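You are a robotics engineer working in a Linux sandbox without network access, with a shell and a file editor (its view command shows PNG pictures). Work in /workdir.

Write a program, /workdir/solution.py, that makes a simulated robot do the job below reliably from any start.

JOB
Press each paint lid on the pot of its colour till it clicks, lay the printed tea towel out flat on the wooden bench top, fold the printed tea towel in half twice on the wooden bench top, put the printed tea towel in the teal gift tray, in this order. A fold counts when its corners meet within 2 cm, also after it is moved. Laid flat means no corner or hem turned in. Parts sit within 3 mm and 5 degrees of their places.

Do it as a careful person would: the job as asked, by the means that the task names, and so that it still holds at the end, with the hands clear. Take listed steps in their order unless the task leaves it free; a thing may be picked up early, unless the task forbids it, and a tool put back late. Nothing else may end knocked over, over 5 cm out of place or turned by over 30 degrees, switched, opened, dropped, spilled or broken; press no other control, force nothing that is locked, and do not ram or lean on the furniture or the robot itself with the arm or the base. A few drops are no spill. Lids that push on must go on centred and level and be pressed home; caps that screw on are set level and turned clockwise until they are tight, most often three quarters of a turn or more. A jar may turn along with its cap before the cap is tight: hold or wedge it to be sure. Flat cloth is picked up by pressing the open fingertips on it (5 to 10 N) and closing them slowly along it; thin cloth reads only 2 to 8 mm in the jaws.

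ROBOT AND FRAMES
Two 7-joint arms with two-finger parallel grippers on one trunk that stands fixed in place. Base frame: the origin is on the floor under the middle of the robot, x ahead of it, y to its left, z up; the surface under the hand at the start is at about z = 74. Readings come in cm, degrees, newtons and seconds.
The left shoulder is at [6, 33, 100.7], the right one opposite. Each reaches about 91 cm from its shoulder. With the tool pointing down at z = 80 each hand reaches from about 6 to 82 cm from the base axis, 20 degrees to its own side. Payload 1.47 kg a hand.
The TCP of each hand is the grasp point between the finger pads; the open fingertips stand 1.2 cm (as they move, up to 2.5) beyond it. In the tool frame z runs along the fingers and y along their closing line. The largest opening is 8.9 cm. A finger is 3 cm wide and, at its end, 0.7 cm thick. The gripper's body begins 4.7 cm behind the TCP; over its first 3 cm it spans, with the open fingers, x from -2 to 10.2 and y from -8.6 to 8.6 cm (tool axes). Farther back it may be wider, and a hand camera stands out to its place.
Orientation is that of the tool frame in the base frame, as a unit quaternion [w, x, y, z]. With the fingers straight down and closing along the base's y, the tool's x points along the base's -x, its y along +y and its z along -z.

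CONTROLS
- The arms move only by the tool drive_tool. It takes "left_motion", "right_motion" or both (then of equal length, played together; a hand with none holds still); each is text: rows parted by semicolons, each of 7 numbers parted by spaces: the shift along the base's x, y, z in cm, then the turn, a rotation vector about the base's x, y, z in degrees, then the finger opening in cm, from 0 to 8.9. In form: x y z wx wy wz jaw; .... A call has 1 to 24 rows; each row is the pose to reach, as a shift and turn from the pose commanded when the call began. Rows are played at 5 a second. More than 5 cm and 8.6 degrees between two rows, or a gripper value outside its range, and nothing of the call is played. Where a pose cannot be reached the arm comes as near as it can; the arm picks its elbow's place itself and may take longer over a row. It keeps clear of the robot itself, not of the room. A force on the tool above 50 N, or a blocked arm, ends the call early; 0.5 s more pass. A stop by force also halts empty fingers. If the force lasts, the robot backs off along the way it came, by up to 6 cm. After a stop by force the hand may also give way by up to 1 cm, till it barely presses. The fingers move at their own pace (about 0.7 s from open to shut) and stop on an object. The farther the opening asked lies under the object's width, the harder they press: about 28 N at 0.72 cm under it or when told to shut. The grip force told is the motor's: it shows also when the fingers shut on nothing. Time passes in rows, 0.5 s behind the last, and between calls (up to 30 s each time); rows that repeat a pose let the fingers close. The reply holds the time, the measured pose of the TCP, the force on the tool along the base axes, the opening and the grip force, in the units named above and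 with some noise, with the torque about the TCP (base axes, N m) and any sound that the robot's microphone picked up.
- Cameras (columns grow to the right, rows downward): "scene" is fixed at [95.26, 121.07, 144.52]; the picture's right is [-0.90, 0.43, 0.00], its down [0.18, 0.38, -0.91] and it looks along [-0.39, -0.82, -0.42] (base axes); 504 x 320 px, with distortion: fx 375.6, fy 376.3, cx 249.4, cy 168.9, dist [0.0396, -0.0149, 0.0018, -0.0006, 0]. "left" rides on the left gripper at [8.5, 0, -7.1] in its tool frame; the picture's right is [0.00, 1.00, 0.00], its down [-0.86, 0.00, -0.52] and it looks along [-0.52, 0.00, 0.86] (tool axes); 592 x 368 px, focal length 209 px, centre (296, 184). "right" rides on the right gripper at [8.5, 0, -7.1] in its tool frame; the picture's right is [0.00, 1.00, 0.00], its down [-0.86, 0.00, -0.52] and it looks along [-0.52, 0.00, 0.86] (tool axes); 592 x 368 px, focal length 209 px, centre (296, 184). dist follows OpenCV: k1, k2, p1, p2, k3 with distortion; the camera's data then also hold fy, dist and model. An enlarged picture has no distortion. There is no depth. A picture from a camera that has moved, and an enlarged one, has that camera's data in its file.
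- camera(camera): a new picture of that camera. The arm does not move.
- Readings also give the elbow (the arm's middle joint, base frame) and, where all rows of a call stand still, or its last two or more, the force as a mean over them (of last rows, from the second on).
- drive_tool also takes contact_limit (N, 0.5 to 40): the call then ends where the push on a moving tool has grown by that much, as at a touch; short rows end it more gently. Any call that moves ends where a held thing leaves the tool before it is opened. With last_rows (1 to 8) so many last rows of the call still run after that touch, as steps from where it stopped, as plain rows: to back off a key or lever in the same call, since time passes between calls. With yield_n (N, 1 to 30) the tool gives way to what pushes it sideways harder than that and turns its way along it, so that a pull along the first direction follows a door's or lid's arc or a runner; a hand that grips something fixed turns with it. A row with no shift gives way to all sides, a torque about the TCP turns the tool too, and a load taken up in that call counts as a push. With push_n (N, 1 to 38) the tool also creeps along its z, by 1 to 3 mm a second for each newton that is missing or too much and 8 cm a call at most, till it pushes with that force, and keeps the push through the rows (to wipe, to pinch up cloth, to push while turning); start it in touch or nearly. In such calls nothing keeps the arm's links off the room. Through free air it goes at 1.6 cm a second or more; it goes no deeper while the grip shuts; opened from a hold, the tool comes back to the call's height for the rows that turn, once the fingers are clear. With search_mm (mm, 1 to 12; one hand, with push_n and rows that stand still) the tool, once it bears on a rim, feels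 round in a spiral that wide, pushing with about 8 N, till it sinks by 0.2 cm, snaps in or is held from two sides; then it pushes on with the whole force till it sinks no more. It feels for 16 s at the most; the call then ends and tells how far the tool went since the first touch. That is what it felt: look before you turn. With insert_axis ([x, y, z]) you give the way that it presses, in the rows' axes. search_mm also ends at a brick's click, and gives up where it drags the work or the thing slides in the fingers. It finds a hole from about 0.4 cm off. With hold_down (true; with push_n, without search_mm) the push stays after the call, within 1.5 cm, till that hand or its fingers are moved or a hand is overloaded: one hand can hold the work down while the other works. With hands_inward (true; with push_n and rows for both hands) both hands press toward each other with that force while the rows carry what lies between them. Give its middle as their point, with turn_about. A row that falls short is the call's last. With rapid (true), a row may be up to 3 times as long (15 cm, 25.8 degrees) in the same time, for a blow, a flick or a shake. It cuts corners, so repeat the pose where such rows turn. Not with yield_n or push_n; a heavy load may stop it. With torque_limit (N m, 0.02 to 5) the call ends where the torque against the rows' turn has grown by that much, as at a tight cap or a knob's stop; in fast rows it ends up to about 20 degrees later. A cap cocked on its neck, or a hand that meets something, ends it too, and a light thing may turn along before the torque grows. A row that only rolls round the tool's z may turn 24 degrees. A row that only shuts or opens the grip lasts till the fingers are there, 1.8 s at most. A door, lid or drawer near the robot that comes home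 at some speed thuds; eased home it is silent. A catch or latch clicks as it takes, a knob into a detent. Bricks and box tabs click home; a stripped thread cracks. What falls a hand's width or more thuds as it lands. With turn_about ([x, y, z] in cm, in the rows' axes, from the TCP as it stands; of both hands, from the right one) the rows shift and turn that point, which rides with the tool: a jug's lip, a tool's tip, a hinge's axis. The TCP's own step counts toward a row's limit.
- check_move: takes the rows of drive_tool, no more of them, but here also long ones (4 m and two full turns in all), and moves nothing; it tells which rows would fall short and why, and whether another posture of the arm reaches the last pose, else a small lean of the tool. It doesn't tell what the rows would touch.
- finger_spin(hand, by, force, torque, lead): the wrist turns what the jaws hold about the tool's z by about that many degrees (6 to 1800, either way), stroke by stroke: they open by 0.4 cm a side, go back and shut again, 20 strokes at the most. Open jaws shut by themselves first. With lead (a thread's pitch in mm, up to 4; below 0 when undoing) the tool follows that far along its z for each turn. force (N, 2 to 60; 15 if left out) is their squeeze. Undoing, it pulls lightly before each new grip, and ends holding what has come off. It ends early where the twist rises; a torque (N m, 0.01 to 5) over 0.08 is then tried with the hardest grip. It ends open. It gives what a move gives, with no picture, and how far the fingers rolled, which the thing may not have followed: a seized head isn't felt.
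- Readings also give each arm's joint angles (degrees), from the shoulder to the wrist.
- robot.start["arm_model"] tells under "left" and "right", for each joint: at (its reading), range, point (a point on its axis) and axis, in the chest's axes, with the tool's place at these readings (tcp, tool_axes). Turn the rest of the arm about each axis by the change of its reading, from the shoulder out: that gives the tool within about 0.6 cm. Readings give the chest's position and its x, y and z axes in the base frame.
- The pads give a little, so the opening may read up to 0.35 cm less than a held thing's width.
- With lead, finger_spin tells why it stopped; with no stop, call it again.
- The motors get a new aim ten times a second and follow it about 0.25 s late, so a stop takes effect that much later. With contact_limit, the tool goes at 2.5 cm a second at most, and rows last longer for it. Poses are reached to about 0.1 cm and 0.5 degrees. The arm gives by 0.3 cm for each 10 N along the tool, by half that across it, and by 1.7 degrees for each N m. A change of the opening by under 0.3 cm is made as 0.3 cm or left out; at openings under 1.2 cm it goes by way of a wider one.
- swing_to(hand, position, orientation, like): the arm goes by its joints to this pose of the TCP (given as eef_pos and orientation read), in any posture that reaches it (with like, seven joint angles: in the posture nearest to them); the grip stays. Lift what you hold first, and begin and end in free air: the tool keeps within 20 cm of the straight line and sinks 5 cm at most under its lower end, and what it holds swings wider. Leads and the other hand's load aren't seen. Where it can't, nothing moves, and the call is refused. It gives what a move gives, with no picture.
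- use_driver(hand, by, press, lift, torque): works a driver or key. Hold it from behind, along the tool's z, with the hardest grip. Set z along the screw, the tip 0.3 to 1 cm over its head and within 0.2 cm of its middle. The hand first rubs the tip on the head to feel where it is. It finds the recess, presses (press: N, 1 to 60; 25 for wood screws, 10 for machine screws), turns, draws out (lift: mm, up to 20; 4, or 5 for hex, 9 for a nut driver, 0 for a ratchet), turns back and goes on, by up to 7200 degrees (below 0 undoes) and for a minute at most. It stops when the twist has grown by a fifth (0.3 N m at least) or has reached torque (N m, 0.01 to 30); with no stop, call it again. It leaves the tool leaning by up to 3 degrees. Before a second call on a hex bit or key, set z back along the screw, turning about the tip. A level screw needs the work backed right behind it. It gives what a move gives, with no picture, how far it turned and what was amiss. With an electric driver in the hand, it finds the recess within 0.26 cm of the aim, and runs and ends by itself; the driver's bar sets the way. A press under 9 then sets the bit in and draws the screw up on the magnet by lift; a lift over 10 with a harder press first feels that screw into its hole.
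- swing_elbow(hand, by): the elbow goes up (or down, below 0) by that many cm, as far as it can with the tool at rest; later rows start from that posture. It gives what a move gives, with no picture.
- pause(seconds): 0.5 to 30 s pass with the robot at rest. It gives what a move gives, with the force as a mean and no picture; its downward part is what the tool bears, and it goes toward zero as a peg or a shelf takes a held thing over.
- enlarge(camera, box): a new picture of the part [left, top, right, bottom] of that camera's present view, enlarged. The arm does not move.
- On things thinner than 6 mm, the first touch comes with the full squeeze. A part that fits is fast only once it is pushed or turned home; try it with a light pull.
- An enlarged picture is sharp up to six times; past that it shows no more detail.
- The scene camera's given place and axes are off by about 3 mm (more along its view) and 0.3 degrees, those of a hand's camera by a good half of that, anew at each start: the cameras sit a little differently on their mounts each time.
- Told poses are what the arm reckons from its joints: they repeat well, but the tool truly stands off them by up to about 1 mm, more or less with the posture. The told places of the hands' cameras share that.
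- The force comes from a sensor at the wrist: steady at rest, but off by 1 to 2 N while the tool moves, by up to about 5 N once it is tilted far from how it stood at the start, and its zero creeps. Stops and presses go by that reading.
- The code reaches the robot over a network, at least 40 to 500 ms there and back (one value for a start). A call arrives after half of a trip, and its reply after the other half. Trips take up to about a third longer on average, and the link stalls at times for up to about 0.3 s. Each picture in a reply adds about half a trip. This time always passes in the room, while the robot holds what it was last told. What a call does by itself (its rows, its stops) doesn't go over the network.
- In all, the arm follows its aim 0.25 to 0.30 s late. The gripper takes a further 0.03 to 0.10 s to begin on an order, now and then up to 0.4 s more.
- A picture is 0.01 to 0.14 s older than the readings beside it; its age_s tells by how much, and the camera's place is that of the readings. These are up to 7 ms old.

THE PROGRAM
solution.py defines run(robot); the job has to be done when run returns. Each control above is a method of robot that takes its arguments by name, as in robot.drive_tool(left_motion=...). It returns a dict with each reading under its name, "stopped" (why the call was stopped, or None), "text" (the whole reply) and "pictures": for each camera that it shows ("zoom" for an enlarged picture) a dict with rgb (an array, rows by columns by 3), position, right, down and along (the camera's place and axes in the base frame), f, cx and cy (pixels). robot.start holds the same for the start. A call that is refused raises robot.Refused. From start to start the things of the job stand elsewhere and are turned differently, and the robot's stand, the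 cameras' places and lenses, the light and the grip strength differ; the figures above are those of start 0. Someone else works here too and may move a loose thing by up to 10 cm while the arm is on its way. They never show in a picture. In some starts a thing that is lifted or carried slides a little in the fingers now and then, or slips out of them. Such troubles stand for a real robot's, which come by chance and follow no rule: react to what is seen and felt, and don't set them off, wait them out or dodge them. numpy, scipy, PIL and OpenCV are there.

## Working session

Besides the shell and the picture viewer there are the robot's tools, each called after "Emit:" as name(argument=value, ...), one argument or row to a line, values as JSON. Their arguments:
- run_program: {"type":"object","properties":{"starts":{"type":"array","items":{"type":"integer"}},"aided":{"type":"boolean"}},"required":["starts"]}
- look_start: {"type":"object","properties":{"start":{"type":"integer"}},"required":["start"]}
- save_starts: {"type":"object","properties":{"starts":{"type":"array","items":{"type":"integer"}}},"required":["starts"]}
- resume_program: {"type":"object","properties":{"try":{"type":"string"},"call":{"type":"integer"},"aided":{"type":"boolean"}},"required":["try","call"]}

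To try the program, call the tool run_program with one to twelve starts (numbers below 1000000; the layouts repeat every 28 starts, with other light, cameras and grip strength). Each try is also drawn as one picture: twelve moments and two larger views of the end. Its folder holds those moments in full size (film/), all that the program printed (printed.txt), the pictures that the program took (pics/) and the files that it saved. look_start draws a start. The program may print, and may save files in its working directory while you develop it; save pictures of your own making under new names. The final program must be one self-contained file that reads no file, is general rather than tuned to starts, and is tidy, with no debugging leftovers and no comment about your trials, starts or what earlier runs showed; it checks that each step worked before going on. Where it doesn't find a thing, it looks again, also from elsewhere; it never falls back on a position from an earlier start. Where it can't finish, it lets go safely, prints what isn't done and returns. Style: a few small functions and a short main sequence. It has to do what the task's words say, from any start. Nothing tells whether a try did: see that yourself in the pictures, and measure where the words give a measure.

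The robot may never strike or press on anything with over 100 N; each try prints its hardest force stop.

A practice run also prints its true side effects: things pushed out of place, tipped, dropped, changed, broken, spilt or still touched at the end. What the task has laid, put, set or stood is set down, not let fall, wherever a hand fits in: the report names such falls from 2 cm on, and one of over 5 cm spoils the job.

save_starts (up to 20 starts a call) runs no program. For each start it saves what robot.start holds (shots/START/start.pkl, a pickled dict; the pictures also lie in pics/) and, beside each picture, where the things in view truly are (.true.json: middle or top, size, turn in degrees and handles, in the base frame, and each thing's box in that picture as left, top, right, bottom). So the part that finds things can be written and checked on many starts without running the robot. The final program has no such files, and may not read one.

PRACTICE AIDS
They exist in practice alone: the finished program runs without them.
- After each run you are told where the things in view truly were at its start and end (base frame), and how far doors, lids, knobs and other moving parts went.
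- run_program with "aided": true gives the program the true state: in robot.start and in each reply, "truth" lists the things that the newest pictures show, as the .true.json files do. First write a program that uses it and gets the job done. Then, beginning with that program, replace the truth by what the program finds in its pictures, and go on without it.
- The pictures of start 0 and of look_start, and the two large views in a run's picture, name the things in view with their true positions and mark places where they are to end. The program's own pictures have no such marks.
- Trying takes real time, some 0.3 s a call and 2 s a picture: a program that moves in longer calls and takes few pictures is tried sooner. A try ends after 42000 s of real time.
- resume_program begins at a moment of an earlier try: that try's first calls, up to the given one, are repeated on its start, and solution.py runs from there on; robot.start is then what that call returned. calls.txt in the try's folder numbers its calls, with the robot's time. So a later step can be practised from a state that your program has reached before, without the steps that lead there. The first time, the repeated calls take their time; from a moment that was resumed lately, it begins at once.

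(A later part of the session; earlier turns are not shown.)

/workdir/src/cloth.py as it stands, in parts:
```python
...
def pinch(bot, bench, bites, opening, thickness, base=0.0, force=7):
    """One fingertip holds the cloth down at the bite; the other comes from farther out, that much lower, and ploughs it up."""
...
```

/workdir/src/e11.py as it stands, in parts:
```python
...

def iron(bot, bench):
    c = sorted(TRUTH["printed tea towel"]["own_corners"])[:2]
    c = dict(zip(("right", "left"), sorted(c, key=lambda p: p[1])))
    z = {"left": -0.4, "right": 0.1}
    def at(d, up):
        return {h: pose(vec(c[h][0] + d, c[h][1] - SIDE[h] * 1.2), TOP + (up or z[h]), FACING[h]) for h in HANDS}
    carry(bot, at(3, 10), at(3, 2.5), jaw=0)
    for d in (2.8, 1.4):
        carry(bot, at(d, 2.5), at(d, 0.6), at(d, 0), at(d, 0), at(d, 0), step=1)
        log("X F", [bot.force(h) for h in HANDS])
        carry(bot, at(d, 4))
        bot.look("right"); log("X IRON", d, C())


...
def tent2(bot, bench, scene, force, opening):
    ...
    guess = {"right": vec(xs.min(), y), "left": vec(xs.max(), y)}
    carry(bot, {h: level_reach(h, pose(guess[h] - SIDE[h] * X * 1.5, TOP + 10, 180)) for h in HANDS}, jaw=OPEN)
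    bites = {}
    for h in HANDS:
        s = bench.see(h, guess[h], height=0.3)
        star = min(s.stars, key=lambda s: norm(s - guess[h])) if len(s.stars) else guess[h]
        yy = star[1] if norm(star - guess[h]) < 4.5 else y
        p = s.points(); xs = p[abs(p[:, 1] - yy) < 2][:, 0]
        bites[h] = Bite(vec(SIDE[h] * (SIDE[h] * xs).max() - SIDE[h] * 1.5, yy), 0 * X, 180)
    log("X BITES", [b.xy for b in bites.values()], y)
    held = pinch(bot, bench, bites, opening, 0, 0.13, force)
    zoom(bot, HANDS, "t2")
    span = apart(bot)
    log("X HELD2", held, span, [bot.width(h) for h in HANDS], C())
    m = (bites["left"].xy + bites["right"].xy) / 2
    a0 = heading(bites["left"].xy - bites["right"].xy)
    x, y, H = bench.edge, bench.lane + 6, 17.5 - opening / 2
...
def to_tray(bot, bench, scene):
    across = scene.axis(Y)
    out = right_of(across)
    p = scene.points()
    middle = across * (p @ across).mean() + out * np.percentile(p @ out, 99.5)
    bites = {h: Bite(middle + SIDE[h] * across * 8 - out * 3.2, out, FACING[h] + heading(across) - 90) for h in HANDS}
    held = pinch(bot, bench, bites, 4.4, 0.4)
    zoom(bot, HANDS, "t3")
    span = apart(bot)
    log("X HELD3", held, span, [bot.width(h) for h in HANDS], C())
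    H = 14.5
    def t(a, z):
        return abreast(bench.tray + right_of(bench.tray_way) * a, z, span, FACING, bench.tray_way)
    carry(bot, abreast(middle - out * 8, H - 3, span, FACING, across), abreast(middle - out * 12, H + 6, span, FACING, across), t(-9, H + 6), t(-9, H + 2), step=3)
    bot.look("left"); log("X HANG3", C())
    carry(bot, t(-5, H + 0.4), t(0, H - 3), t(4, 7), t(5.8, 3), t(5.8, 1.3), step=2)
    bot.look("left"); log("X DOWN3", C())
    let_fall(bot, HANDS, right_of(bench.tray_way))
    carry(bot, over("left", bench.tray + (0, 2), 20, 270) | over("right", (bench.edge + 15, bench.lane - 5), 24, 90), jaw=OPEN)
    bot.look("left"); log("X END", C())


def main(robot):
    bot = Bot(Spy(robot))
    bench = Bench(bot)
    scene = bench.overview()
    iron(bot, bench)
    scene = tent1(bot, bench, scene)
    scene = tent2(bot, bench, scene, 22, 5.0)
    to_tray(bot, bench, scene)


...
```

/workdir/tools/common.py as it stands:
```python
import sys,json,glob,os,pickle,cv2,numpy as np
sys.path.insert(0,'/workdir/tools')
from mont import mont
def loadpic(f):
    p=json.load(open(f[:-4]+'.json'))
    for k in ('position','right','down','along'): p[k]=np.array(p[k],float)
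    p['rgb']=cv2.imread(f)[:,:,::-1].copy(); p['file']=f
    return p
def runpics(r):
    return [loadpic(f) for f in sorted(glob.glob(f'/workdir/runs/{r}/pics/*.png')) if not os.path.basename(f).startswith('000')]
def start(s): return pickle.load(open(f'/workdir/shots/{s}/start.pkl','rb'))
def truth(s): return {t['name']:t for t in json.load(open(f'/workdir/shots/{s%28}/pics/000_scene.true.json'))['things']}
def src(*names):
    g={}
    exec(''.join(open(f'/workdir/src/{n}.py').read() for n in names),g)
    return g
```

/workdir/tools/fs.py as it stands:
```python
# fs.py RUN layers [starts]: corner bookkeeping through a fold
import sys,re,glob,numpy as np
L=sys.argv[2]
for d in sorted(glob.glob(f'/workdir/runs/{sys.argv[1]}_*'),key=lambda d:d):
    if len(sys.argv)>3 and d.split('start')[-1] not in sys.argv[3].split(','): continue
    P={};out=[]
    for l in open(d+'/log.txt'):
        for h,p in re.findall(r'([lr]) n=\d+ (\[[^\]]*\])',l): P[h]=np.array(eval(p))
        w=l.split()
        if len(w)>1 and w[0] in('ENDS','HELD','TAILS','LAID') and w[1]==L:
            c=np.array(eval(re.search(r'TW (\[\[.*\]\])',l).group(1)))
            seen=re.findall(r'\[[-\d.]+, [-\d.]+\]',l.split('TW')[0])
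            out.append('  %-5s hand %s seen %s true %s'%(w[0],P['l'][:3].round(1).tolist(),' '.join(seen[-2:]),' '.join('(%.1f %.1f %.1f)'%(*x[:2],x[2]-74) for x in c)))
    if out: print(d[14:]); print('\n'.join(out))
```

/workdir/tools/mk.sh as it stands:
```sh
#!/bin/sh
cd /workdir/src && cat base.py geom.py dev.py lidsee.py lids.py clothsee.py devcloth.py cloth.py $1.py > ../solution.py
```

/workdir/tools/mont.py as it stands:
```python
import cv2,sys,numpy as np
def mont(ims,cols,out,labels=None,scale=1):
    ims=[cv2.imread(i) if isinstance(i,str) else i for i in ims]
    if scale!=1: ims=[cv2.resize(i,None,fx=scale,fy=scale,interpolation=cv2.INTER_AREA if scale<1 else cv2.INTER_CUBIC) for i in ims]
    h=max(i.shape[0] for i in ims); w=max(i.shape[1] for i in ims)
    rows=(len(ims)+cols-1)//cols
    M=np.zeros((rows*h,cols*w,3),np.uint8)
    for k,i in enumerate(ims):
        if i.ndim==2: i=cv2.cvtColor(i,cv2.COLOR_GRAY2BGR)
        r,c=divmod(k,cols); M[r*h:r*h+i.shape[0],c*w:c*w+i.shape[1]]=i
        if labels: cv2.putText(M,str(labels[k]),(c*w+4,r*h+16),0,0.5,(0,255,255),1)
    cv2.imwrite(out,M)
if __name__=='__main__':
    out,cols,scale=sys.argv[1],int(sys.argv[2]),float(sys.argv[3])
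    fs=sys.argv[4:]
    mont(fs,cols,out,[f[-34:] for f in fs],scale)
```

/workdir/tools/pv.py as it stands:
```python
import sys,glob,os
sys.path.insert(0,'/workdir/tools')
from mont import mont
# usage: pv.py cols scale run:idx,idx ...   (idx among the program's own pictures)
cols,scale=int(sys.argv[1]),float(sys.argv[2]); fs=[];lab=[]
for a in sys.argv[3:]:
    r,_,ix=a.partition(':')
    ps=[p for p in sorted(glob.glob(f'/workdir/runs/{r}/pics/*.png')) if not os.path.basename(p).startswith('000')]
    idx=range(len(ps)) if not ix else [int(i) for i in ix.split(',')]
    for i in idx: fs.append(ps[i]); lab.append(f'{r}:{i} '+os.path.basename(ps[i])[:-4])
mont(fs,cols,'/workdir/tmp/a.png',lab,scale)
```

```bash
cd /workdir && grep -v "^#\|TRAYSEEN" runs/015_start24/log.txt | cut -c1-260
```

```text
X F [array([-0.5,  1.9, 10.1]), array([ 0.2, -0.6,  3.5])]
X IRON 2.8 (74.7 -27.9 1.5) (74.5 6.6 1.6) (26.7 6.9 1.1) (26.9 -27.1 1.1) max 59.3 top 1.6
X F [array([-2.9,  3.3, 16. ]), array([ 0. , -0.3,  0.4])]
X IRON 1.4 (74.7 -27.9 1.5) (74.5 6.6 1.6) (26.7 6.9 1.0) (26.9 -27.1 1.1) max 59.3 top 1.6
X STARS [50.92, 4.88] [51.28, -24.55] [50.46, -10.07] (74.7 -27.9 1.5) (74.5 6.6 1.6) (26.7 6.9 1.0) (26.9 -27.1 1.1) max 59.3 top 1.6
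PRESS {'left': np.float64(1.9000000000000001), 'right': np.float64(5.5)} [[0.0, 0.01, 0.0], [0.02, 0.08, -0.01]]
X HELD True 32.44 [0.32, 0.23]
X HANG (19.8 -29.6 -5.4) (20.0 5.4 -5.9) (17.2 6.2 -5.6) (18.0 -27.8 -5.6) max 35.9 top 18.3
X VIEW_t1 (26.3 -29.6 0.1) (25.6 5.6 0.1) (26.4 6.3 0.8) (26.7 -27.6 1.3) max 35.9 top 1.6
X BITES [array([ 48.4       , -11.27546577]), array([ 26.4       , -10.57647447])] -10.9
PRESS {'left': np.float64(1.9000000000000001), 'right': np.float64(2.6999999999999997)} [[-0.05, 0.0, 0.0], [0.07, 0.0, 0.0]]
Z_t2 0.36 1.12
X HELD2 True 22.21 [0.36, 1.12] (27.6 -27.8 0.1) (26.0 3.9 0.1) (26.2 3.6 1.2) (27.8 -25.9 1.3) max 31.7 top 3.9
X UP2 (30.9 -15.8 0.1) (38.1 -4.5 0.1) (26.7 -9.5 3.4) (27.4 -11.5 2.7) max 13.4 top 19.7
X HANG2 (27.3 -9.5 0.1) (20.1 1.4 -0.7) (17.6 -15.6 -3.8) (19.8 -12.7 -1.4) max 17.5 top 12.6
X DOWN2 (31.0 -9.2 0.1) (22.8 4.6 0.1) (27.4 -16.4 0.7) (28.8 -13.5 0.3) max 21.5 top 5.6
X VIEW_t2 (31.0 -9.2 0.1) (22.8 4.6 0.1) (27.4 -16.4 0.8) (28.8 -13.5 0.3) max 21.5 top 5.4
PRESS {'left': np.float64(3.9), 'right': np.float64(3.6)} [[0.03, -0.04, 0.0], [0.05, -0.09, -0.02]]
Z_open 4.45 4.45
Z_t3 0.43 0.23
X HELD3 True 16.03 [0.43, 0.23] (30.7 -9.1 0.1) (22.8 4.7 0.1) (27.0 -16.0 0.8) (28.1 -13.3 0.2) max 21.1 top 5.0
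X HANG3 (31.4 24.7 0.6) (30.3 27.0 0.5) (24.3 16.4 2.1) (25.2 19.1 1.1) max 12.3 top 18.7
X DOWN3 (31.3 24.3 0.5) (30.4 27.1 0.5) (27.4 14.5 1.1) (27.0 18.8 0.7) max 13.0 top 6.8
X END (31.3 24.3 0.5) (30.4 27.1 0.5) (27.4 14.5 1.2) (27.0 18.8 0.7) max 13.0 top 6.4
```

```bash
cd /workdir && grep -n "PIC" runs/015_start24/log.txt | cut -c1-50 | tr '\n' ';'; sed -n '/X BITES/,/X UP2/p' runs/015_start24/log.txt | cut -c1-220; python tools/pv.py 3 1 015_start24:10,11,12,13,14,15
```

```text
2:#2 [5] PIC 0 left [[74.7, -27.9, 75.5], [74.5, 6;5:#4 [11] PIC 1 left [[74.7, -27.9, 75.5], [74.5, ;7:#5 [14] PIC 2 right [[74.7, -27.9, 75.5], [74.5,;12:#9 [46] PIC 3 right [[74.7, -27.9, 75.5], [74.5;17:#12 [70] PIC 4 right [[74.7, -27.9, 75.5], [74.;20:#14 [77] PIC 5 left [[74.7, -27.9, 75.5], [74.5;21:#15 [79] PIC 6 right [[74.7, -27.9, 75.5], [74.;30:#21 [205] PIC 7 left [[19.8, -29.6, 68.6], [20.;35:#25 [279] PIC 8 left [[26.3, -29.6, 74.1], [25.;37:#26 [282] PIC 9 right [[26.3, -29.6, 74.1], [25;40:#28 [294] PIC 10 left [[26.3, -29.6, 74.1], [25;41:#29 [296] PIC 11 right [[26.3, -29.6, 74.1], [2;48:#34 [392] PIC 12 left [166, 130, 426, 292] [[27;49:#35 [398] PIC 13 right [166, 130, 426, 292] [[2;53:#37 [421] PIC 14 scene [150, 90, 330, 204] [[30;56:#39 [463] PIC 15 left [[27.3, -9.5, 74.1], [20.;59:#41 [506] PIC 16 left [[31.0, -9.2, 74.1], [22.;63:#44 [534] PIC 17 left [[31.0, -9.2, 74.1], [22.;65:#45 [536] PIC 18 right [[31.0, -9.2, 74.1], [22;71:#49 [563] PIC 19 left [166, 130, 426, 292] [[31;72:#50 [568] PIC 20 right [166, 130, 426, 292] [[3;76:#53 [643] PIC 21 left [166, 130, 426, 292] [[30;77:#54 [652] PIC 22 right [166, 130, 426, 292] [[3;81:#56 [743] PIC 23 left [[31.4, 24.7, 74.6], [30.;84:#58 [815] PIC 24 left [[31.3, 24.3, 74.5], [30.;88:#61 [839] PIC 25 left [[31.3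, 24.3, 74.5], [30.;X BITES [array([ 48.4       , -11.27546577]), array([ 26.4       , -10.57647447])] -10.9
#30 [303] t=222.4  l n=4 [48.46, -11.3, 75.54, 180.0, 0.0, 0.0] F[0.0, 0.2, -0.1] w4.97 j7=18 | r n=4 [26.45, -10.48, 75.48, 180.0, 0.0, 0.11] F[0.0, -0.4, 0.1] w5.00 j7=58 |   
#31 [319] t=224.0  l n=4 [48.38, -11.27, 74.08, 180.0, 0.11, -0.11] F[0.1, 0.8, 1.8] w4.97 j7=18 | r n=4 [26.39, -10.58, 74.11, 180.0, 0.11, 0.34] F[-0.1, 0.1, 2.8] w5.00 j7=55 |   
PRESS {'left': np.float64(1.9000000000000001), 'right': np.float64(2.6999999999999997)} [[-0.05, 0.0, 0.0], [0.07, 0.0, 0.0]]
#32 [360] t=227.2  l n=9 [48.49, -11.54, 74.37, 179.89, 0.69, -0.46] F[0.8, -1.2, 11.2] w0.79 j7=17 | r n=9 [26.78, -10.23, 74.29, 179.66, 0.58, 0.69] F[1.4, 0.7, 8.0] w1.12 j7=55 |   
#33 [388] t=229.0  l n=2 [48.24, -11.01, 75.88, 180.23, -0.46, 0.46] F[-0.3, 0.1, -0.1] w0.36 j7=19 | r n=2 [26.04, -10.92, 75.99, 180.23, -0.57, -0.34] F[0.5, -0.3, -0.2] w1.12 j7=60 |   
#34 [392] PIC 12 left [166, 130, 426, 292] [[27.6, -27.8, 74.1], [26.0, 3.9, 74.1], [26.2, 3.6, 75.2], [27.8, -25.9, 75.3]] 0.45 77.9
#35 [398] PIC 13 right [166, 130, 426, 292] [[27.6, -27.8, 74.1], [26.0, 3.9, 74.1], [26.2, 3.6, 75.2], [27.8, -25.9, 75.3]] 0.45 77.9
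Z_t2 0.36 1.12
X HELD2 True 22.21 [0.36, 1.12] (27.6 -27.8 0.1) (26.0 3.9 0.1) (26.2 3.6 1.2) (27.8 -25.9 1.3) max 31.7 top 3.9
#36 [418] t=232.1  l n=7 [48.49, -11.3, 92.02, 178.05, -0.35, -0.11] F[0.0, -0.1, -0.2] w0.36 j7=22 | r n=7 [26.26, -10.61, 92.11, 178.05, -0.23, 0.0] F[0.4, -0.3, -0.1] w1.12 j7=67 |   
#37 [421] PIC 14 scene [150, 90, 330, 204] [[30.9, -15.8, 74.1], [38.1, -4.5, 74.1], [26.7, -9.5, 77.4], [27.4, -11.5, 76.7]] 0.11 93.7
X UP2 (30.9 -15.8 0.1) (38.1 -4.5 0.1) (26.7 -9.5 3.4) (27.4 -11.5 2.7) max 13.4 top 19.7
```

View /workdir/tmp/a.png

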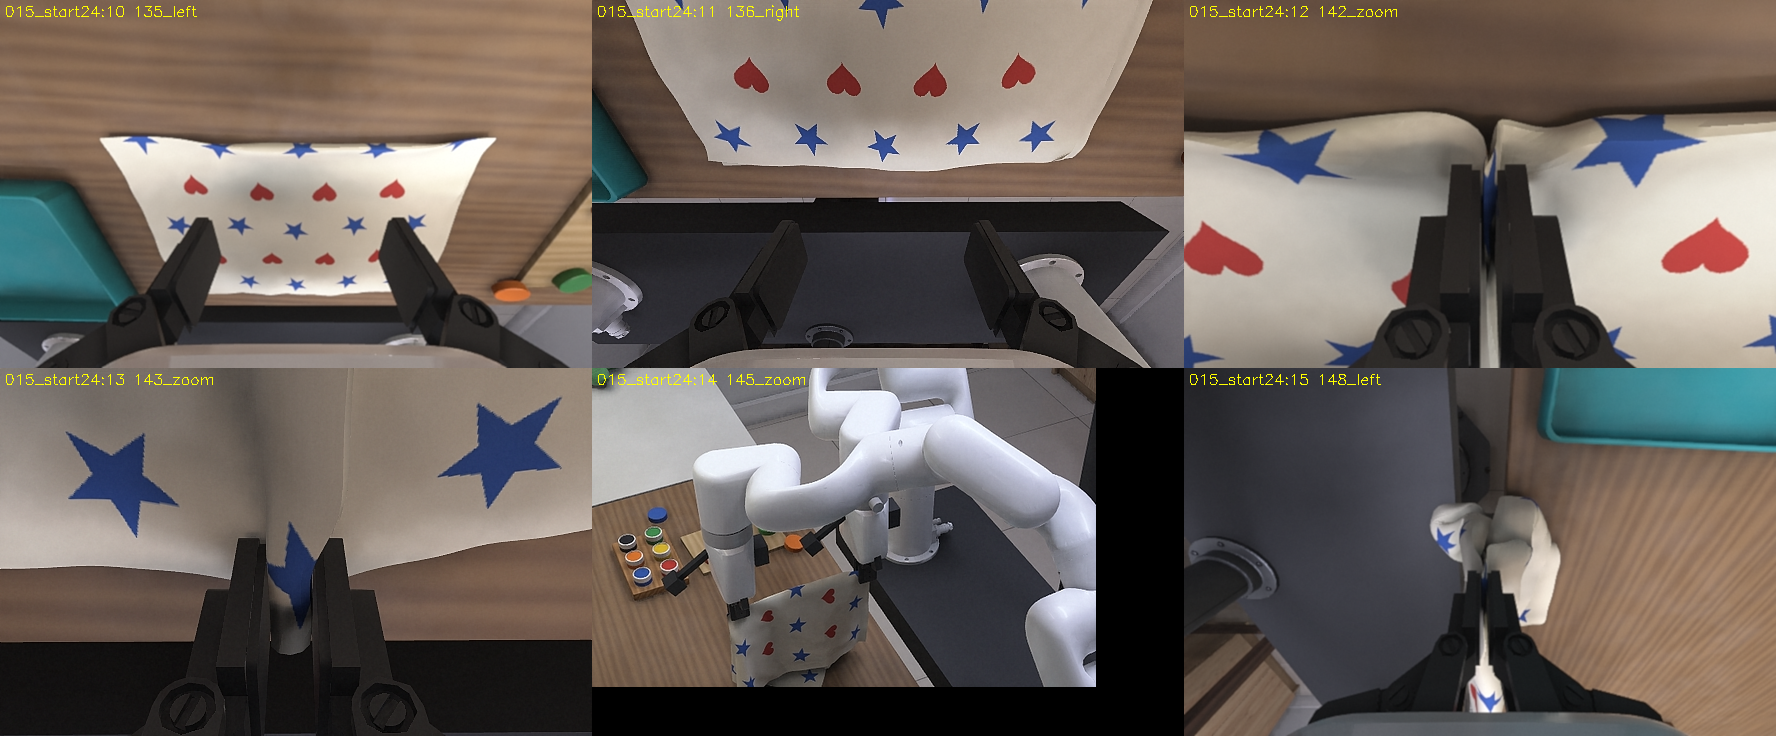

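```bash
cd /workdir
python tools/fs.py 013 1 | cut -c1-250; python tools/fs.py 013 2 | cut -c1-250
python - <<'EOF'
import sys; sys.path.insert(0,'tools')
from common import *
out=[]
for s in range(28):
    t=truth(s); ty=t['towel tray']['top'][1]
    out.append("%d:(%.0f,%.0f,%d)"%(s,t['wooden bench top']['top'][0]-40,np.clip(0,ty-45,ty-39),t['towel tray']['yaw']%180))
print(" ".join(out))
EOF
```

```text
013_start1
  ENDS  hand [39.4, 6.9, 84.0] seen [36.83, 9.05] [35.21, -25.78] true (36.7 9.0 0.1) (36.3 -25.6 1.5) (83.9 -28.0 0.3) (85.5 6.6 0.7)
  HELD  hand [39.6, 6.5, 76.6] seen  true (39.7 8.9 2.7) (38.2 -24.7 5.5) (83.8 -28.1 0.2) (85.4 6.6 0.7)
  ENDS  hand [38.6, 5.7, 84.0] seen [36.02, 6.25] [35.26, -28.64] true (83.7 5.5 1.6) (84.3 -28.8 0.1) (35.3 -28.5 0.9) (36.1 6.5 0.2)
  HELD  hand [39.0, 4.7, 76.5] seen  true (83.6 5.4 1.6) (84.0 -29.0 0.1) (38.2 -28.4 3.9) (39.0 6.1 4.0)
  TAILS hand [51.0, 4.5, 81.1] seen [57.8, 8.32] [59.5, -26.68] true (57.1 8.0 1.6) (59.2 -26.2 0.1) (51.1 -28.7 8.4) (51.0 5.8 8.7)
  LAID  hand [55.5, 6.8, 84.0] seen [59.14, 5.29] [60.83, -29.43] true (59.2 8.1 0.7) (59.4 -26.5 0.1) (58.7 -26.6 1.0) (57.9 8.3 1.0)
013_start13
  ENDS  hand [36.4, 15.9, 84.0] seen [33.6, 18.02] [26.65, -10.82] true (26.6 -10.1 0.1) (34.1 18.2 0.2) (73.8 17.0 1.0) (74.9 -15.6 0.7)
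  HELD  hand [36.0, 14.9, 76.6] seen  true (29.6 -10.9 2.6) (36.5 17.2 3.4) (73.7 16.9 0.9) (74.5 -15.9 0.8)
  ENDS  hand [29.6, 18.2, 84.0] seen [26.77, 19.57] [26.36, -15.44] true (74.8 -16.8 1.7) (75.1 17.9 1.6) (26.8 19.6 0.5) (26.9 -14.9 0.3)
  HELD  hand [29.7, 18.1, 76.6] seen  true (74.4 -17.0 1.6) (74.8 17.8 1.6) (29.7 19.4 3.4) (29.3 -14.5 4.5)
  TAILS hand [47.5, 16.0, 81.0] seen [54.3, 17.5] [55.4, -17.4] true (55.0 -17.1 1.6) (53.4 17.5 1.6) (47.5 17.4 7.8) (47.6 -16.4 9.0)
  LAID  hand [52.0, 16.0, 84.0] seen [54.56, 15.83] [56.9, -18.97] true (56.5 -16.9 0.8) (54.0 17.7 0.4) (54.7 17.6 0.6) (55.7 -16.5 1.6)
013_start18
  ENDS  hand [39.0, -3.6, 83.9] seen [35.86, -2.91] [35.92, -36.66] true (35.7 -36.4 0.6) (36.1 -1.7 0.1) (84.6 -0.7 0.1) (85.1 -35.0 0.5)
  HELD  hand [38.9, -5.4, 76.6] seen  true (38.9 -35.4 4.9) (38.2 -2.1 2.8) (84.5 -0.7 0.1) (84.9 -35.1 0.5)
  ENDS  hand [43.2, -4.2, 84.0] seen [40.13, -3.13] [35.55, -34.2] true (35.4 -34.1 0.5) (40.5 -1.9 0.1) (85.1 -2.7 0.1) (84.2 -34.1 0.5)
  HELD  hand [42.7, -6.0, 76.5] seen  true (38.6 -34.0 5.3) (43.1 -2.4 2.4) (85.1 -2.7 0.1) (84.2 -34.1 0.5)
013_start2
  ENDS  hand [31.5, -7.8, 84.0] seen [28.4, -5.88] [26.1, -40.68] true (26.1 -40.4 0.1) (28.7 -5.4 0.1) (73.6 -10.7 0.1) (75.3 -39.3 1.0)
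  HELD  hand [31.2, -8.5, 76.5] seen  true (29.0 -40.5 2.6) (31.4 -6.0 3.0) (74.1 -11.8 0.1) (75.2 -39.4 1.0)
  ENDS  hand [29.4, -6.2, 84.0] seen [26.42, -4.15] [26.19, -38.66] true (75.0 -39.6 1.5) (75.4 -5.0 1.0) (26.5 -4.1 0.5) (26.2 -38.5 0.1)
  HELD  hand [29.4, -6.5, 76.6] seen  true (74.6 -39.7 1.5) (75.0 -4.9 1.1) (29.4 -3.8 2.6) (29.1 -38.4 2.7)
  ENDS  hand [29.3, -6.5, 84.0] seen [26.01, -6.01] [26.27, -40.78] true (26.3 -40.6 0.1) (26.3 -5.4 0.2) (75.1 -5.3 1.6) (74.3 -39.6 1.7)
  HELD  hand [29.0, -7.4, 76.6] seen  true (29.1 -40.4 2.6) (28.9 -5.3 2.7) (74.7 -5.3 1.6) (73.9 -39.6 1.7)
  TAILS hand [47.6, -6.6, 81.0] seen [54.5, -4.88] [54.2, -39.48] true (47.5 -39.8 7.0) (47.6 -4.5 7.1) (54.6 -4.9 1.6) (53.5 -39.0 1.7)
  LAID  hand [52.2, -6.2, 84.1] seen [54.56, -4.22] [54.46, -39.0] true (54.1 -39.1 2.0) (54.2 -4.2 1.8) (55.1 -4.8 1.2) (54.8 -39.1 1.1)
  ENDS  hand [33.0, -7.7, 84.0] seen [30.48, -5.7] [26.08, -39.85] true (75.7 -8.4 1.1) (73.0 -37.9 0.1) (26.2 -40.0 0.1) (31.6 -5.6 1.5)
  HELD  hand [33.1, -8.4, 76.3] seen  true (76.0 -8.7 1.1) (72.8 -38.1 0.1) (29.2 -38.6 4.6) (33.4 -5.8 3.4)
013_start20
  ENDS  hand [36.1, 8.5, 84.1] seen [33.68, 11.22] [26.04, -23.16] true (76.8 5.5 0.1) (72.7 -25.4 0.3) (26.1 -22.9 0.2) (34.0 11.3 0.2)
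  HELD  hand [36.0, 8.2, 76.6] seen  true (76.8 5.5 0.1) (72.4 -25.5 0.3) (29.0 -23.2 4.1) (36.3 9.7 2.7)
  ENDS  hand [28.9, 9.6, 84.1] seen [26.32, 11.11] [26.02, -24.2] true (26.2 10.6 0.1) (27.0 -24.0 1.8) (75.2 -25.3 0.1) (74.4 8.4 1.1)
  HELD  hand [29.3, 9.6, 76.7] seen  true (29.2 10.6 2.8) (28.9 -24.0 4.3) (74.9 -25.3 0.1) (74.2 8.5 1.1)
  TAILS hand [47.6, 7.6, 81.0] seen [54.7, 9.39] [56.1, -25.71] true (47.5 8.6 7.0) (47.6 -25.8 8.6) (56.3 -25.2 0.1) (53.9 8.3 1.1)
  LAID  hand [52.4, 7.9, 84.0] seen [54.51, 7.32] [57.72, -28.03] true (54.4 8.6 2.1) (56.3 -25.8 0.1) (56.7 -25.4 0.1) (54.6 9.0 0.8)
013_start24
  ENDS  hand [28.7, 5.6, 84.0] seen [26.0, 7.72] [25.0, -27.68] true (24.9 -27.4 0.1) (25.9 7.6 0.1) (73.0 6.3 0.1) (73.8 -27.2 0.1)
  HELD  hand [28.9, 5.2, 76.6] seen  true (27.8 -27.5 2.8) (29.0 7.4 2.6) (73.6 6.6 0.1) (73.7 -27.2 0.1)
  ENDS  hand [28.9, 6.1, 84.0] seen [26.52, 7.55] [26.19, -27.95] true (74.7 -27.9 1.5) (74.5 6.6 1.6) (26.7 7.0 1.1) (26.9 -27.1 1.1)
  HELD  hand [29.4, 6.1, 76.5] seen  true (74.5 -28.1 1.5) (74.2 6.8 1.6) (29.4 6.9 3.8) (29.0 -26.8 4.0)
  TAILS hand [47.6, 5.4, 81.0] seen [56.0, 5.52] [55.7, -29.88] true (54.8 -29.6 1.5) (55.0 5.2 1.6) (47.6 6.1 8.4) (47.5 -27.0 8.4)
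  LAID  hand [53.7, 3.8, 84.1] seen [56.35, 6.07] [56.15, -29.53] true (56.4 -29.7 0.7) (56.1 5.3 0.6) (55.5 4.9 0.5) (55.6 -28.7 0.5)
013_start25
  ENDS  hand [38.2, 15.1, 84.0] seen [34.97, 16.16] [35.42, -19.04] true (35.2 -18.5 0.1) (35.3 16.5 0.1) (84.1 15.9 0.6) (83.9 -17.1 2.0)
  HELD  hand [37.9, 14.7, 76.6] seen  true (38.3 -18.6 2.5) (37.9 16.4 2.6) (83.7 16.4 0.5) (83.7 -17.0 1.9)
  TAILS hand [50.8, 14.6, 81.0] seen [58.0, 16.3] [58.6, -18.1] true (50.7 -18.3 6.9) (50.8 16.3 6.9) (58.3 15.7 0.5) (57.9 -17.3 1.9)
  LAID  hand [55.6, 15.1, 84.0] seen [57.52, 15.83] [59.24, -19.48] true (58.5 -17.9 1.9) (57.7 16.9 1.7) (58.3 15.7 0.1) (58.3 -18.0 0.6)
013_start27
  ENDS  hand [38.3, 2.0, 84.2] seen [34.79, 3.69] [35.36, -31.23] true (35.2 -31.1 0.4) (35.2 3.9 0.1) (84.1 4.5 0.4) (84.9 -29.6 0.2)
  HELD  hand [37.5, 1.4, 76.5] seen  true (38.1 -31.3 2.6) (37.4 2.9 2.4) (83.5 4.9 0.1) (84.3 -29.7 0.2)
  ENDS  hand [38.4, 4.1, 83.9] seen [35.48, 6.43] [35.32, -28.59] true (83.9 -29.7 1.5) (83.2 4.7 1.5) (35.7 6.3 0.5) (35.2 -28.7 0.1)
  HELD  hand [38.4, 4.0, 76.6] seen  true (83.6 -29.8 1.5) (83.1 4.8 1.5) (38.5 5.5 4.2) (38.2 -28.6 2.7)
  ENDS  hand [38.6, 3.2, 84.0] seen [35.26, 4.13] [35.47, -30.93] true (35.4 -31.0 0.1) (35.6 4.0 0.1) (84.8 4.4 0.2) (83.9 -29.6 1.5)
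  HELD  hand [38.2, 2.7, 76.6] seen  true (38.3 -31.0 2.5) (38.1 4.0 2.6) (84.3 4.8 0.1) (83.5 -29.7 1.5)
  TAILS hand [51.2, 3.8, 81.0] seen [58.3, 5.65] [57.6, -29.05] true (51.1 -29.7 7.0) (51.1 5.1 7.1) (58.5 5.6 0.1) (57.3 -28.7 1.5)
  LAID  hand [55.9, 4.3, 84.0] seen [58.74, 7.17] [57.53, -28.03] true (57.5 -29.1 2.0) (57.6 5.7 2.1) (58.8 5.7 0.1) (58.1 -28.7 0.9)
013_start4
  ENDS  hand [32.8, 0.3, 84.0] seen [29.77, 2.38] [30.04, -33.11] true (30.0 -32.5 0.1) (29.9 2.5 0.1) (78.9 1.8 0.2) (78.7 -31.1 0.2)
  HELD  hand [32.8, 0.0, 76.6] seen  true (32.8 -32.5 2.5) (32.7 2.5 2.5) (78.7 2.4 0.4) (78.9 -31.2 0.1)
  ENDS  hand [33.2, 1.6, 83.9] seen [30.43, 4.1] [30.36, -31.01] true (78.4 -31.4 1.5) (78.4 3.3 1.6) (30.6 3.8 0.7) (30.6 -30.9 1.1)
  HELD  hand [33.5, 1.7, 76.6] seen  true (78.2 -31.6 1.5) (78.4 3.3 1.6) (33.4 3.1 3.9) (33.2 -30.6 4.4)
  ENDS  hand [33.4, 3.8, 83.9] seen [30.52, 4.92] [28.87, -30.52] true (28.9 -30.1 0.1) (30.8 5.1 0.1) (79.5 2.5 1.3) (78.5 -31.6 0.1)
  HELD  hand [33.4, 3.3, 76.6] seen  true (31.7 -30.2 2.6) (33.4 5.0 2.5) (79.4 2.7 1.3) (78.3 -31.7 0.1)
  TAILS hand [47.6, 1.6, 80.9] seen [54.6, 3.69] [55.2, -31.21] true (47.4 -31.5 7.1) (47.6 3.2 6.9) (54.7 3.3 1.3) (55.3 -30.9 0.1)
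  LAID  hand [52.3, 2.3, 84.0] seen [54.65, 3.09] [55.95, -32.24] true (55.1 -30.8 1.6) (54.5 3.8 1.8) (55.1 3.6 0.4) (55.3 -31.0 0.1)
013_start53
  ENDS  hand [37.6, 15.1, 84.0] seen [34.91, 16.27] [34.03, -18.55] true (34.8 16.4 0.1) (35.4 -17.6 1.2) (82.5 -18.8 1.5) (83.0 14.5 0.1)
  HELD  hand [37.9, 14.8, 76.7] seen  true (37.9 16.3 2.6) (37.1 -17.4 2.8) (82.5 -19.0 1.3) (83.0 14.5 0.1)
  TAILS hand [50.8, 14.3, 80.9] seen [58.0, 17.04] [59.6, -16.77] true (50.7 15.9 6.9) (50.8 -18.0 7.3) (59.0 -16.3 1.2) (57.6 17.2 0.1)
013_start7
  ENDS  hand [33.5, -8.2, 84.0] seen [30.58, -5.87] [30.36, -41.26] true (30.5 -40.8 0.1) (30.6 -5.8 0.2) (79.5 -6.0 0.1) (79.5 -39.7 0.1)
  HELD  hand [33.4, -8.4, 76.6] seen  true (33.4 -40.6 2.5) (33.5 -5.9 2.6) (79.4 -5.9 0.1) (79.5 -39.9 0.1)
  ENDS  hand [34.1, -7.6, 84.0] seen [31.26, -5.31] [32.13, -40.72] true (80.5 -39.8 1.6) (79.5 -5.1 1.5) (31.5 -5.7 0.7) (32.5 -40.6 1.4)
  HELD  hand [34.4, -7.6, 76.5] seen  true (80.5 -39.8 1.6) (79.2 -5.0 1.5) (34.3 -6.6 4.5) (35.1 -40.3 4.3)
  ENDS  hand [33.6, -6.0, 84.0] seen [30.9, -4.86] [30.0, -40.06] true (30.0 -40.0 0.1) (30.9 -4.9 0.1) (79.8 -5.3 1.0) (79.6 -40.1 0.1)
  HELD  hand [33.9, -6.4, 76.6] seen  true (32.8 -39.8 2.6) (33.9 -4.9 2.7) (79.8 -5.3 1.0) (79.5 -40.2 0.1)
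  TAILS hand [47.5, -11.6, 81.1] seen [54.5, -8.67] [55.5, -43.39] true (47.5 -44.9 7.0) (47.5 -10.2 7.2) (54.3 -8.6 1.0) (55.8 -43.3 0.1)
  LAID  hand [52.2, -10.0, 84.0] seen [55.09, -9.94] [57.3, -45.08] true (56.0 -43.2 1.5) (54.7 -8.8 1.5) (54.5 -8.5 0.1) (55.9 -43.3 0.1)
013_start1
  ENDS  hand [57.4, 5.8, 84.2] seen [59.16, 8.22] [34.3, 8.32] true (59.2 8.1 0.7) (59.4 -26.5 0.1) (58.7 -26.6 1.0) (57.9 8.3 1.0)
  HELD  hand [57.3, 2.0, 81.0] seen  true (58.0 2.0 8.0) (59.4 -26.3 0.1) (58.7 -26.4 1.1) (56.6 2.0 9.4)
  TAILS hand [57.3, -8.5, 81.0] seen [59.96, -17.3] [35.2, -20.0] true (58.0 -8.5 8.0) (59.9 -16.8 0.1) (59.3 -16.8 1.1) (56.5 -8.5 9.4)
  LAID  hand [58.1, -15.0, 83.9] seen [56.88, -14.5] [33.04, -15.7] true (58.7 -16.8 1.2) (60.0 -17.7 0.1) (59.3 -17.7 0.6) (57.9 -20.7 0.5)
013_start13
  ENDS  hand [53.3, 14.1, 84.1] seen [54.56, 17.4] [30.25, 17.54] true (56.5 -16.9 0.8) (54.0 17.7 0.4) (54.7 17.6 0.6) (55.7 -16.5 1.6)
  HELD  hand [52.7, 10.4, 81.0] seen  true (56.5 -16.9 0.8) (53.0 11.6 6.4) (53.6 10.6 8.3) (55.7 -16.5 1.6)
  TAILS hand [53.8, -8.7, 81.1] seen [56.18, -17.1] [31.97, -16.9] true (56.5 -16.6 0.8) (54.1 -7.5 6.4) (54.7 -8.5 8.4) (55.7 -16.1 1.6)
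  LAID  hand [54.5, -14.7, 84.1] seen [56.82, -19.27] [32.3, -17.57] true (56.6 -18.1 0.2) (54.1 -15.1 2.4) (56.3 -18.3 1.2) (56.0 -18.6 1.1)
013_start2
  ENDS  hand [53.2, -7.4, 84.1] seen [53.9, -4.08] [30.9, -3.3] true (54.1 -39.1 2.0) (54.2 -4.2 1.8) (55.1 -4.8 1.2) (54.8 -39.1 1.1)
  HELD  hand [51.9, -11.1, 81.0] seen  true (54.0 -39.0 2.0) (53.3 -11.0 8.7) (54.5 -11.1 6.8) (54.6 -39.0 1.1)
  TAILS hand [52.8, -12.6, 81.0] seen [55.8, -20.41] [32.48, -20.51] true (56.4 -19.6 1.9) (54.1 -12.5 8.7) (55.3 -12.6 6.8) (56.8 -19.7 1.0)
  LAID  hand [53.8, -18.0, 83.9] seen [56.6, -25.81] [33.59, -23.56] true (57.6 -21.7 1.1) (56.4 -26.0 0.2) (57.6 -22.6 2.4) (57.4 -21.7 0.4)
013_start20
  ENDS  hand [53.0, 6.5, 84.0] seen [53.86, 9.41] [30.57, 7.93] true (54.4 8.6 2.1) (56.3 -25.8 0.1) (56.7 -25.4 0.1) (54.6 9.0 0.8)
  HELD  hand [52.5, 3.5, 81.0] seen  true (55.1 4.1 8.8) (56.5 -25.2 0.1) (56.8 -24.8 0.1) (54.3 3.8 7.4)
  TAILS hand [53.7, -8.6, 81.0] seen [56.91, -16.5] [32.57, -18.0] true (56.3 -8.2 8.7) (56.5 -16.4 0.1) (56.9 -16.0 0.1) (55.5 -8.4 7.3)
  LAID  hand [54.6, -14.2, 84.1] seen [56.38, -14.43] [31.5, -17.36] true (57.7 -17.8 0.1) (56.5 -16.6 0.1) (56.9 -16.0 0.1) (56.5 -17.0 1.1)
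013_start24
  ENDS  hand [54.4, 3.0, 84.0] seen [56.2, 5.22] [31.0, 6.52] true (56.4 -29.7 0.7) (56.1 5.3 0.6) (55.5 4.9 0.5) (55.6 -28.7 0.5)
  HELD  hand [54.1, -0.5, 81.0] seen  true (56.3 -29.7 0.7) (55.5 -0.6 7.7) (54.1 -0.5 8.4) (55.6 -28.7 0.5)
  TAILS hand [54.9, -8.6, 81.0] seen [57.33, -18.5] [32.5, -18.2] true (57.2 -18.1 0.8) (56.2 -8.6 7.7) (54.9 -8.6 8.3) (56.7 -16.8 0.6)
  LAID  hand [55.7, -16.1, 83.7] seen [57.85, -20.3] [33.09, -18.0] true (57.2 -19.5 0.3) (58.1 -16.3 0.9) (55.9 -18.5 1.3) (56.9 -18.7 0.4)
013_start25
  ENDS  hand [56.3, 13.7, 84.0] seen [58.0, 17.0] [34.5, 17.8] true (58.5 -17.9 1.9) (57.7 16.9 1.7) (58.3 15.7 0.1) (58.3 -18.0 0.6)
  HELD  hand [56.0, 10.8, 81.0] seen  true (58.5 -17.6 1.9) (58.8 10.4 9.5) (58.1 10.7 7.9) (58.3 -17.8 0.6)
  TAILS hand [56.3, -8.6, 81.0] seen [58.08, -17.7] [34.3, -17.5] true (58.5 -17.4 1.9) (59.0 -8.9 9.5) (58.3 -8.6 7.9) (58.2 -17.6 0.6)
  LAID  hand [56.0, -15.2, 83.7] seen [59.42, -20.0] [34.79, -20.49] true (59.5 -17.8 0.3) (59.0 -19.7 0.2) (58.9 -16.6 0.6) (58.5 -17.9 0.1)
013_start27
  ENDS  hand [56.8, 3.0, 84.0] seen [58.9, 6.25] [34.3, 7.07] true (57.5 -29.1 2.0) (57.6 5.7 2.1) (58.8 5.7 0.1) (58.1 -28.7 0.9)
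  HELD  hand [56.9, 0.0, 81.0] seen  true (57.5 -29.0 1.9) (58.4 0.0 7.8) (55.4 5.7 0.1) (57.8 -28.6 0.9)
  TAILS hand [56.9, -8.6, 81.0] seen [54.66, -18.4] [31.7, -17.2] true (55.4 -18.3 1.9) (58.3 -8.6 7.9) (43.8 3.9 0.1) (55.8 -17.9 0.9)
  LAID  hand [53.7, -16.0, 84.0] seen [57.21, -21.09] [32.5, -19.9] true (56.5 -18.1 1.2) (55.3 -18.5 0.5) (43.8 -2.1 2.0) (56.2 -17.8 0.3)
013_start4
  ENDS  hand [52.8, 1.1, 84.1] seen [54.2, 4.09] [30.7, 4.59] true (55.1 -30.8 1.6) (54.5 3.8 1.8) (55.1 3.6 0.4) (55.3 -31.0 0.1)
  HELD  hand [52.4, -2.0, 81.0] seen  true (54.9 -30.7 1.6) (54.5 -2.1 7.9) (52.1 3.9 0.1) (55.1 -30.9 0.1)
  ENDS  hand [52.3, 0.1, 84.0] seen [55.07, 4.33] [31.22, 5.5] true (54.4 -30.5 1.6) (55.0 3.9 1.3) (54.8 4.2 0.1) (54.6 -30.7 0.1)
  HELD  hand [53.0, -2.6, 81.0] seen  true (54.5 -30.5 1.5) (54.7 -2.7 8.6) (54.2 -2.6 6.9) (54.6 -30.7 0.1)
  TAILS hand [53.1, -8.5, 81.0] seen [53.49, -16.9] [29.0, -16.8] true (53.8 -16.5 1.5) (54.8 -8.5 8.6) (54.4 -8.4 7.0) (53.9 -16.8 0.1)
  LAID  hand [51.4, -14.5, 84.1] seen [54.28, -18.42] [28.77, -18.42] true (54.4 -16.6 0.7) (53.0 -18.4 0.4) (53.2 -15.6 1.6) (53.8 -16.8 0.1)
013_start7
  ENDS  hand [52.9, -12.2, 84.1] seen [54.7, -8.76] [30.3, -8.36] true (56.0 -43.2 1.5) (54.7 -8.8 1.5) (54.5 -8.5 0.1) (55.9 -43.3 0.1)
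  HELD  hand [52.7, -15.8, 80.9] seen  true (55.8 -43.1 1.5) (53.5 -15.6 8.7) (53.5 -15.2 6.5) (55.6 -43.2 0.1)
  TAILS hand [53.4, -17.8, 81.1] seen [56.29, -25.49] [31.6, -26.79] true (56.4 -25.1 1.5) (54.2 -17.7 8.7) (54.2 -17.8 6.5) (56.2 -25.2 0.1)
  LAID  hand [54.4, -23.2, 84.0] seen [55.32, -23.78] [29.41, -25.94] true (56.7 -25.2 0.8) (55.5 -26.8 1.6) (55.4 -25.6 1.1) (56.2 -25.4 0.1)
0:(27,-8,91) 1:(32,-11,92) 2:(22,-23,88) 3:(22,-12,86) 4:(27,-15,86) 5:(22,-2,92) 6:(32,-3,92) 7:(27,-28,89) 8:(27,-12,88) 9:(22,-20,90) 10:(22,-0,90) 11:(27,-23,90) 12:(22,-3,92) 13:(22,0,86) 14:(32,-11,90) 15:(27,0,89) 16:(27,-20,94) 17:(32,-12,87) 18:(32,-26,86) 19:(32,-21,88) 20:(22,-9,89) 21:(27,-18,95) 22:(22,-11,86) 23:(32,-2,93) 24:(22,-11,88) 25:(32,-2,92) 26:(22,-12,92) 27:(32,-12,87)
```

```bash
cd /workdir && cat > tmp/t20.py <<'EOF'
import sys; sys.path.insert(0,'/workdir/tools')
from common import *
g=src('base','geom')
ims=[]
for r,i,z in (('014_start24',13,74.5),('014_start24',15,75)):
    p=runpics(r)[i]
    pl=g['Plan'](p,z,(21,-19),(37,-3),0.025)
    im=pl.rgb[::-1,::-1]
    gr=cv2.GaussianBlur(im,(0,0),25)
    ims.append(np.uint8(np.clip(im+2*(im-gr),0,255))[:,:,::-1])
cv2.imwrite('/workdir/tmp/a.png',np.hstack(ims))
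EOF
python tmp/t20.py; grep -h "^Z_" runs/01[0-3]*/log.txt | awk '{for(i=2;i<=NF;i++) if($i>0.6 && $i<2.5) print $1,$i}' | sort -k2 -n | tr '\n' ';'
```

```text
Z_tip 0.61;Z_up2 0.61;Z_tip 0.63;Z_up4 0.64;Z_tip 0.65;Z_tip 0.68;Z_tip 0.68;Z_up2 0.68;Z_up2 0.68;Z_tip 0.71;Z_flat_up 0.72;Z_tip 0.77;Z_tip 0.8;Z_tray_down 0.84;Z_flat_up 0.88;Z_tray_down 0.88;Z_one_down 0.91;Z_one_up 0.91;Z_tray_up 0.94;Z_up2 0.94;Z_tip 0.96;Z_tip 0.96;Z_up4 0.96;Z_corner 0.99;Z_one_up 0.99;Z_tip 1.01;Z_tray_up 1.01;Z_first_down 1.08;Z_tip 1.08;Z_tip 1.09;Z_ear 1.12;Z_tip 1.12;Z_up2 1.16;
```

View /workdir/tmp/a.png

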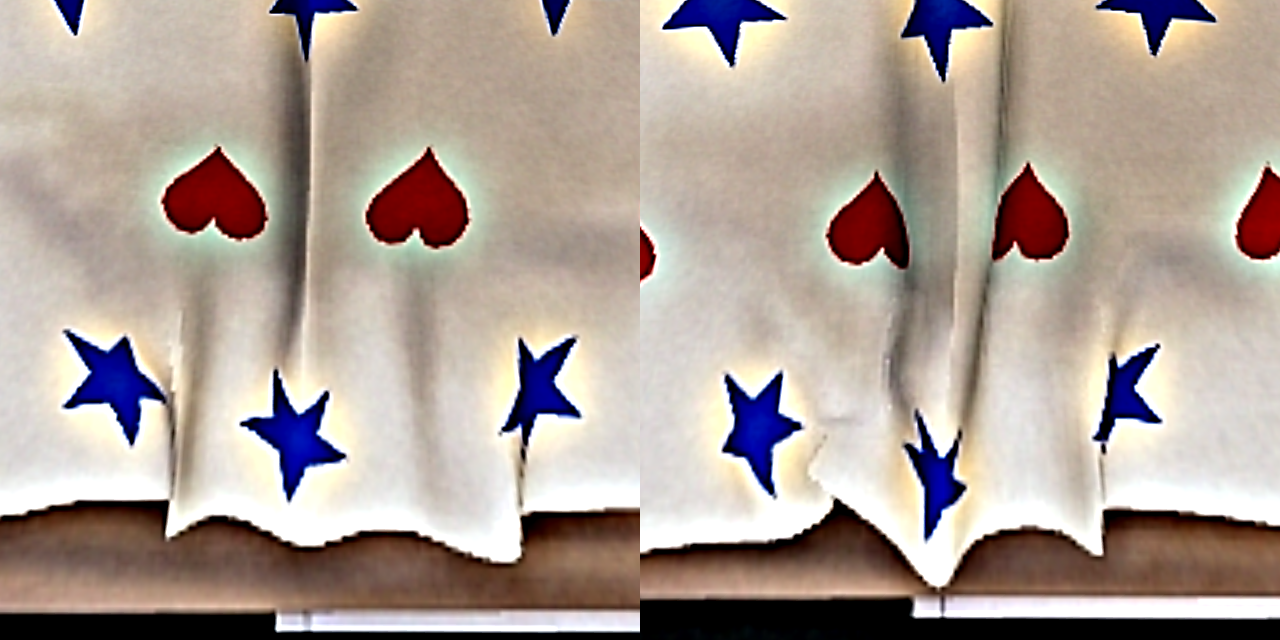

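```bash
cd /workdir && python - <<'EOF'
s=open('src/e11.py').read()
s=s.replace("    iron(bot, bench)\n","").replace("tent2(bot, bench, scene, 22, 5.0)","tent2(bot, bench, scene, 18, 4.6)")
s=s.replace("SIDE[h] * 1.5, yy), 0 * X, 180)","SIDE[h] * 1.5, yy - 0.65), 0 * X, 180)")
s=s.replace("across * 8 - out * 3.2","across * 10.5 - out * 2.0").replace("pinch(bot, bench, bites, 4.4, 0.4)","pinch(bot, bench, bites, 3.2, 0, 0.45, 3)")
open('src/e12.py','w').write(s)
EOF
tools/mk.sh e12
```

```text
(no output)
```

Emit:
resume_program(
  try="013_start24",
  call=77,
  aided=true,
)

```text
start 24: the program ran to its end; ended at 270 s after 55 calls; force stops 0; side effects: none; picture: runs/016_start24/film.png
truly, at the start (base frame, cm): red paint lid middle [43.4, -45.1, 75.5], turned -151.0 degrees; yellow paint lid middle [27.1, -66.1, 74.6], turned 152.0 degrees; green paint lid middle [30.4, -48.8, 75.5], turned 130.0 degrees; blue paint lid middle [49.6, -63.5, 74.6], turned -60.0 degrees; orange paint lid middle [27.2, -42.2, 75.1], turned -1.0 degrees; black paint lid middle [36.3, -62.8, 74.6], turned -109.0 degrees; printed tea towel middle [63.2, 34.3, 76.0], its own corners [[67.9, 40.7, 74.1], [60.5, 40.2, 74.1], [64.6, 36.1, 74.8], [66.4, 40.2, 75.3]], 21% lying open; wooden bench top top [62.3, -12.8, 74.0], turned 90.0 degrees; towel tray top [35.1, 28.4, 74.4], turned -92.0 degrees; teal gift tray middle [35.1, 28.4, 75.7], turned -92.0 degrees; lid board middle [37.6, -48.7, 74.4], turned -86.0 degrees; paint set middle [55.3, -48.8, 76.1], turned -90.0 degrees
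truly, at the end (base frame, cm): red paint lid middle [43.4, -45.1, 75.5], turned -151.0 degrees; blue paint lid middle [49.6, -63.5, 74.6], turned -60.0 degrees; orange paint lid middle [27.2, -42.2, 75.1], turned -1.0 degrees; black paint lid middle [36.3, -62.8, 74.6], turned -109.0 degrees; printed tea towel middle [33.4, 29.3, 75.8], its own corners [[32.6, 23.1, 74.5], [31.4, 23.6, 74.5], [24.9, 15.2, 75.4], [28.3, 15.7, 74.5]], 28% lying open; wooden bench top top [62.3, -12.8, 74.0], turned 90.0 degrees; towel tray top [35.1, 28.4, 74.4], turned -92.0 degrees; teal gift tray middle [35.1, 28.4, 75.7], turned -92.0 degrees; lid board middle [37.6, -48.7, 74.4], turned -86.0 degrees
```

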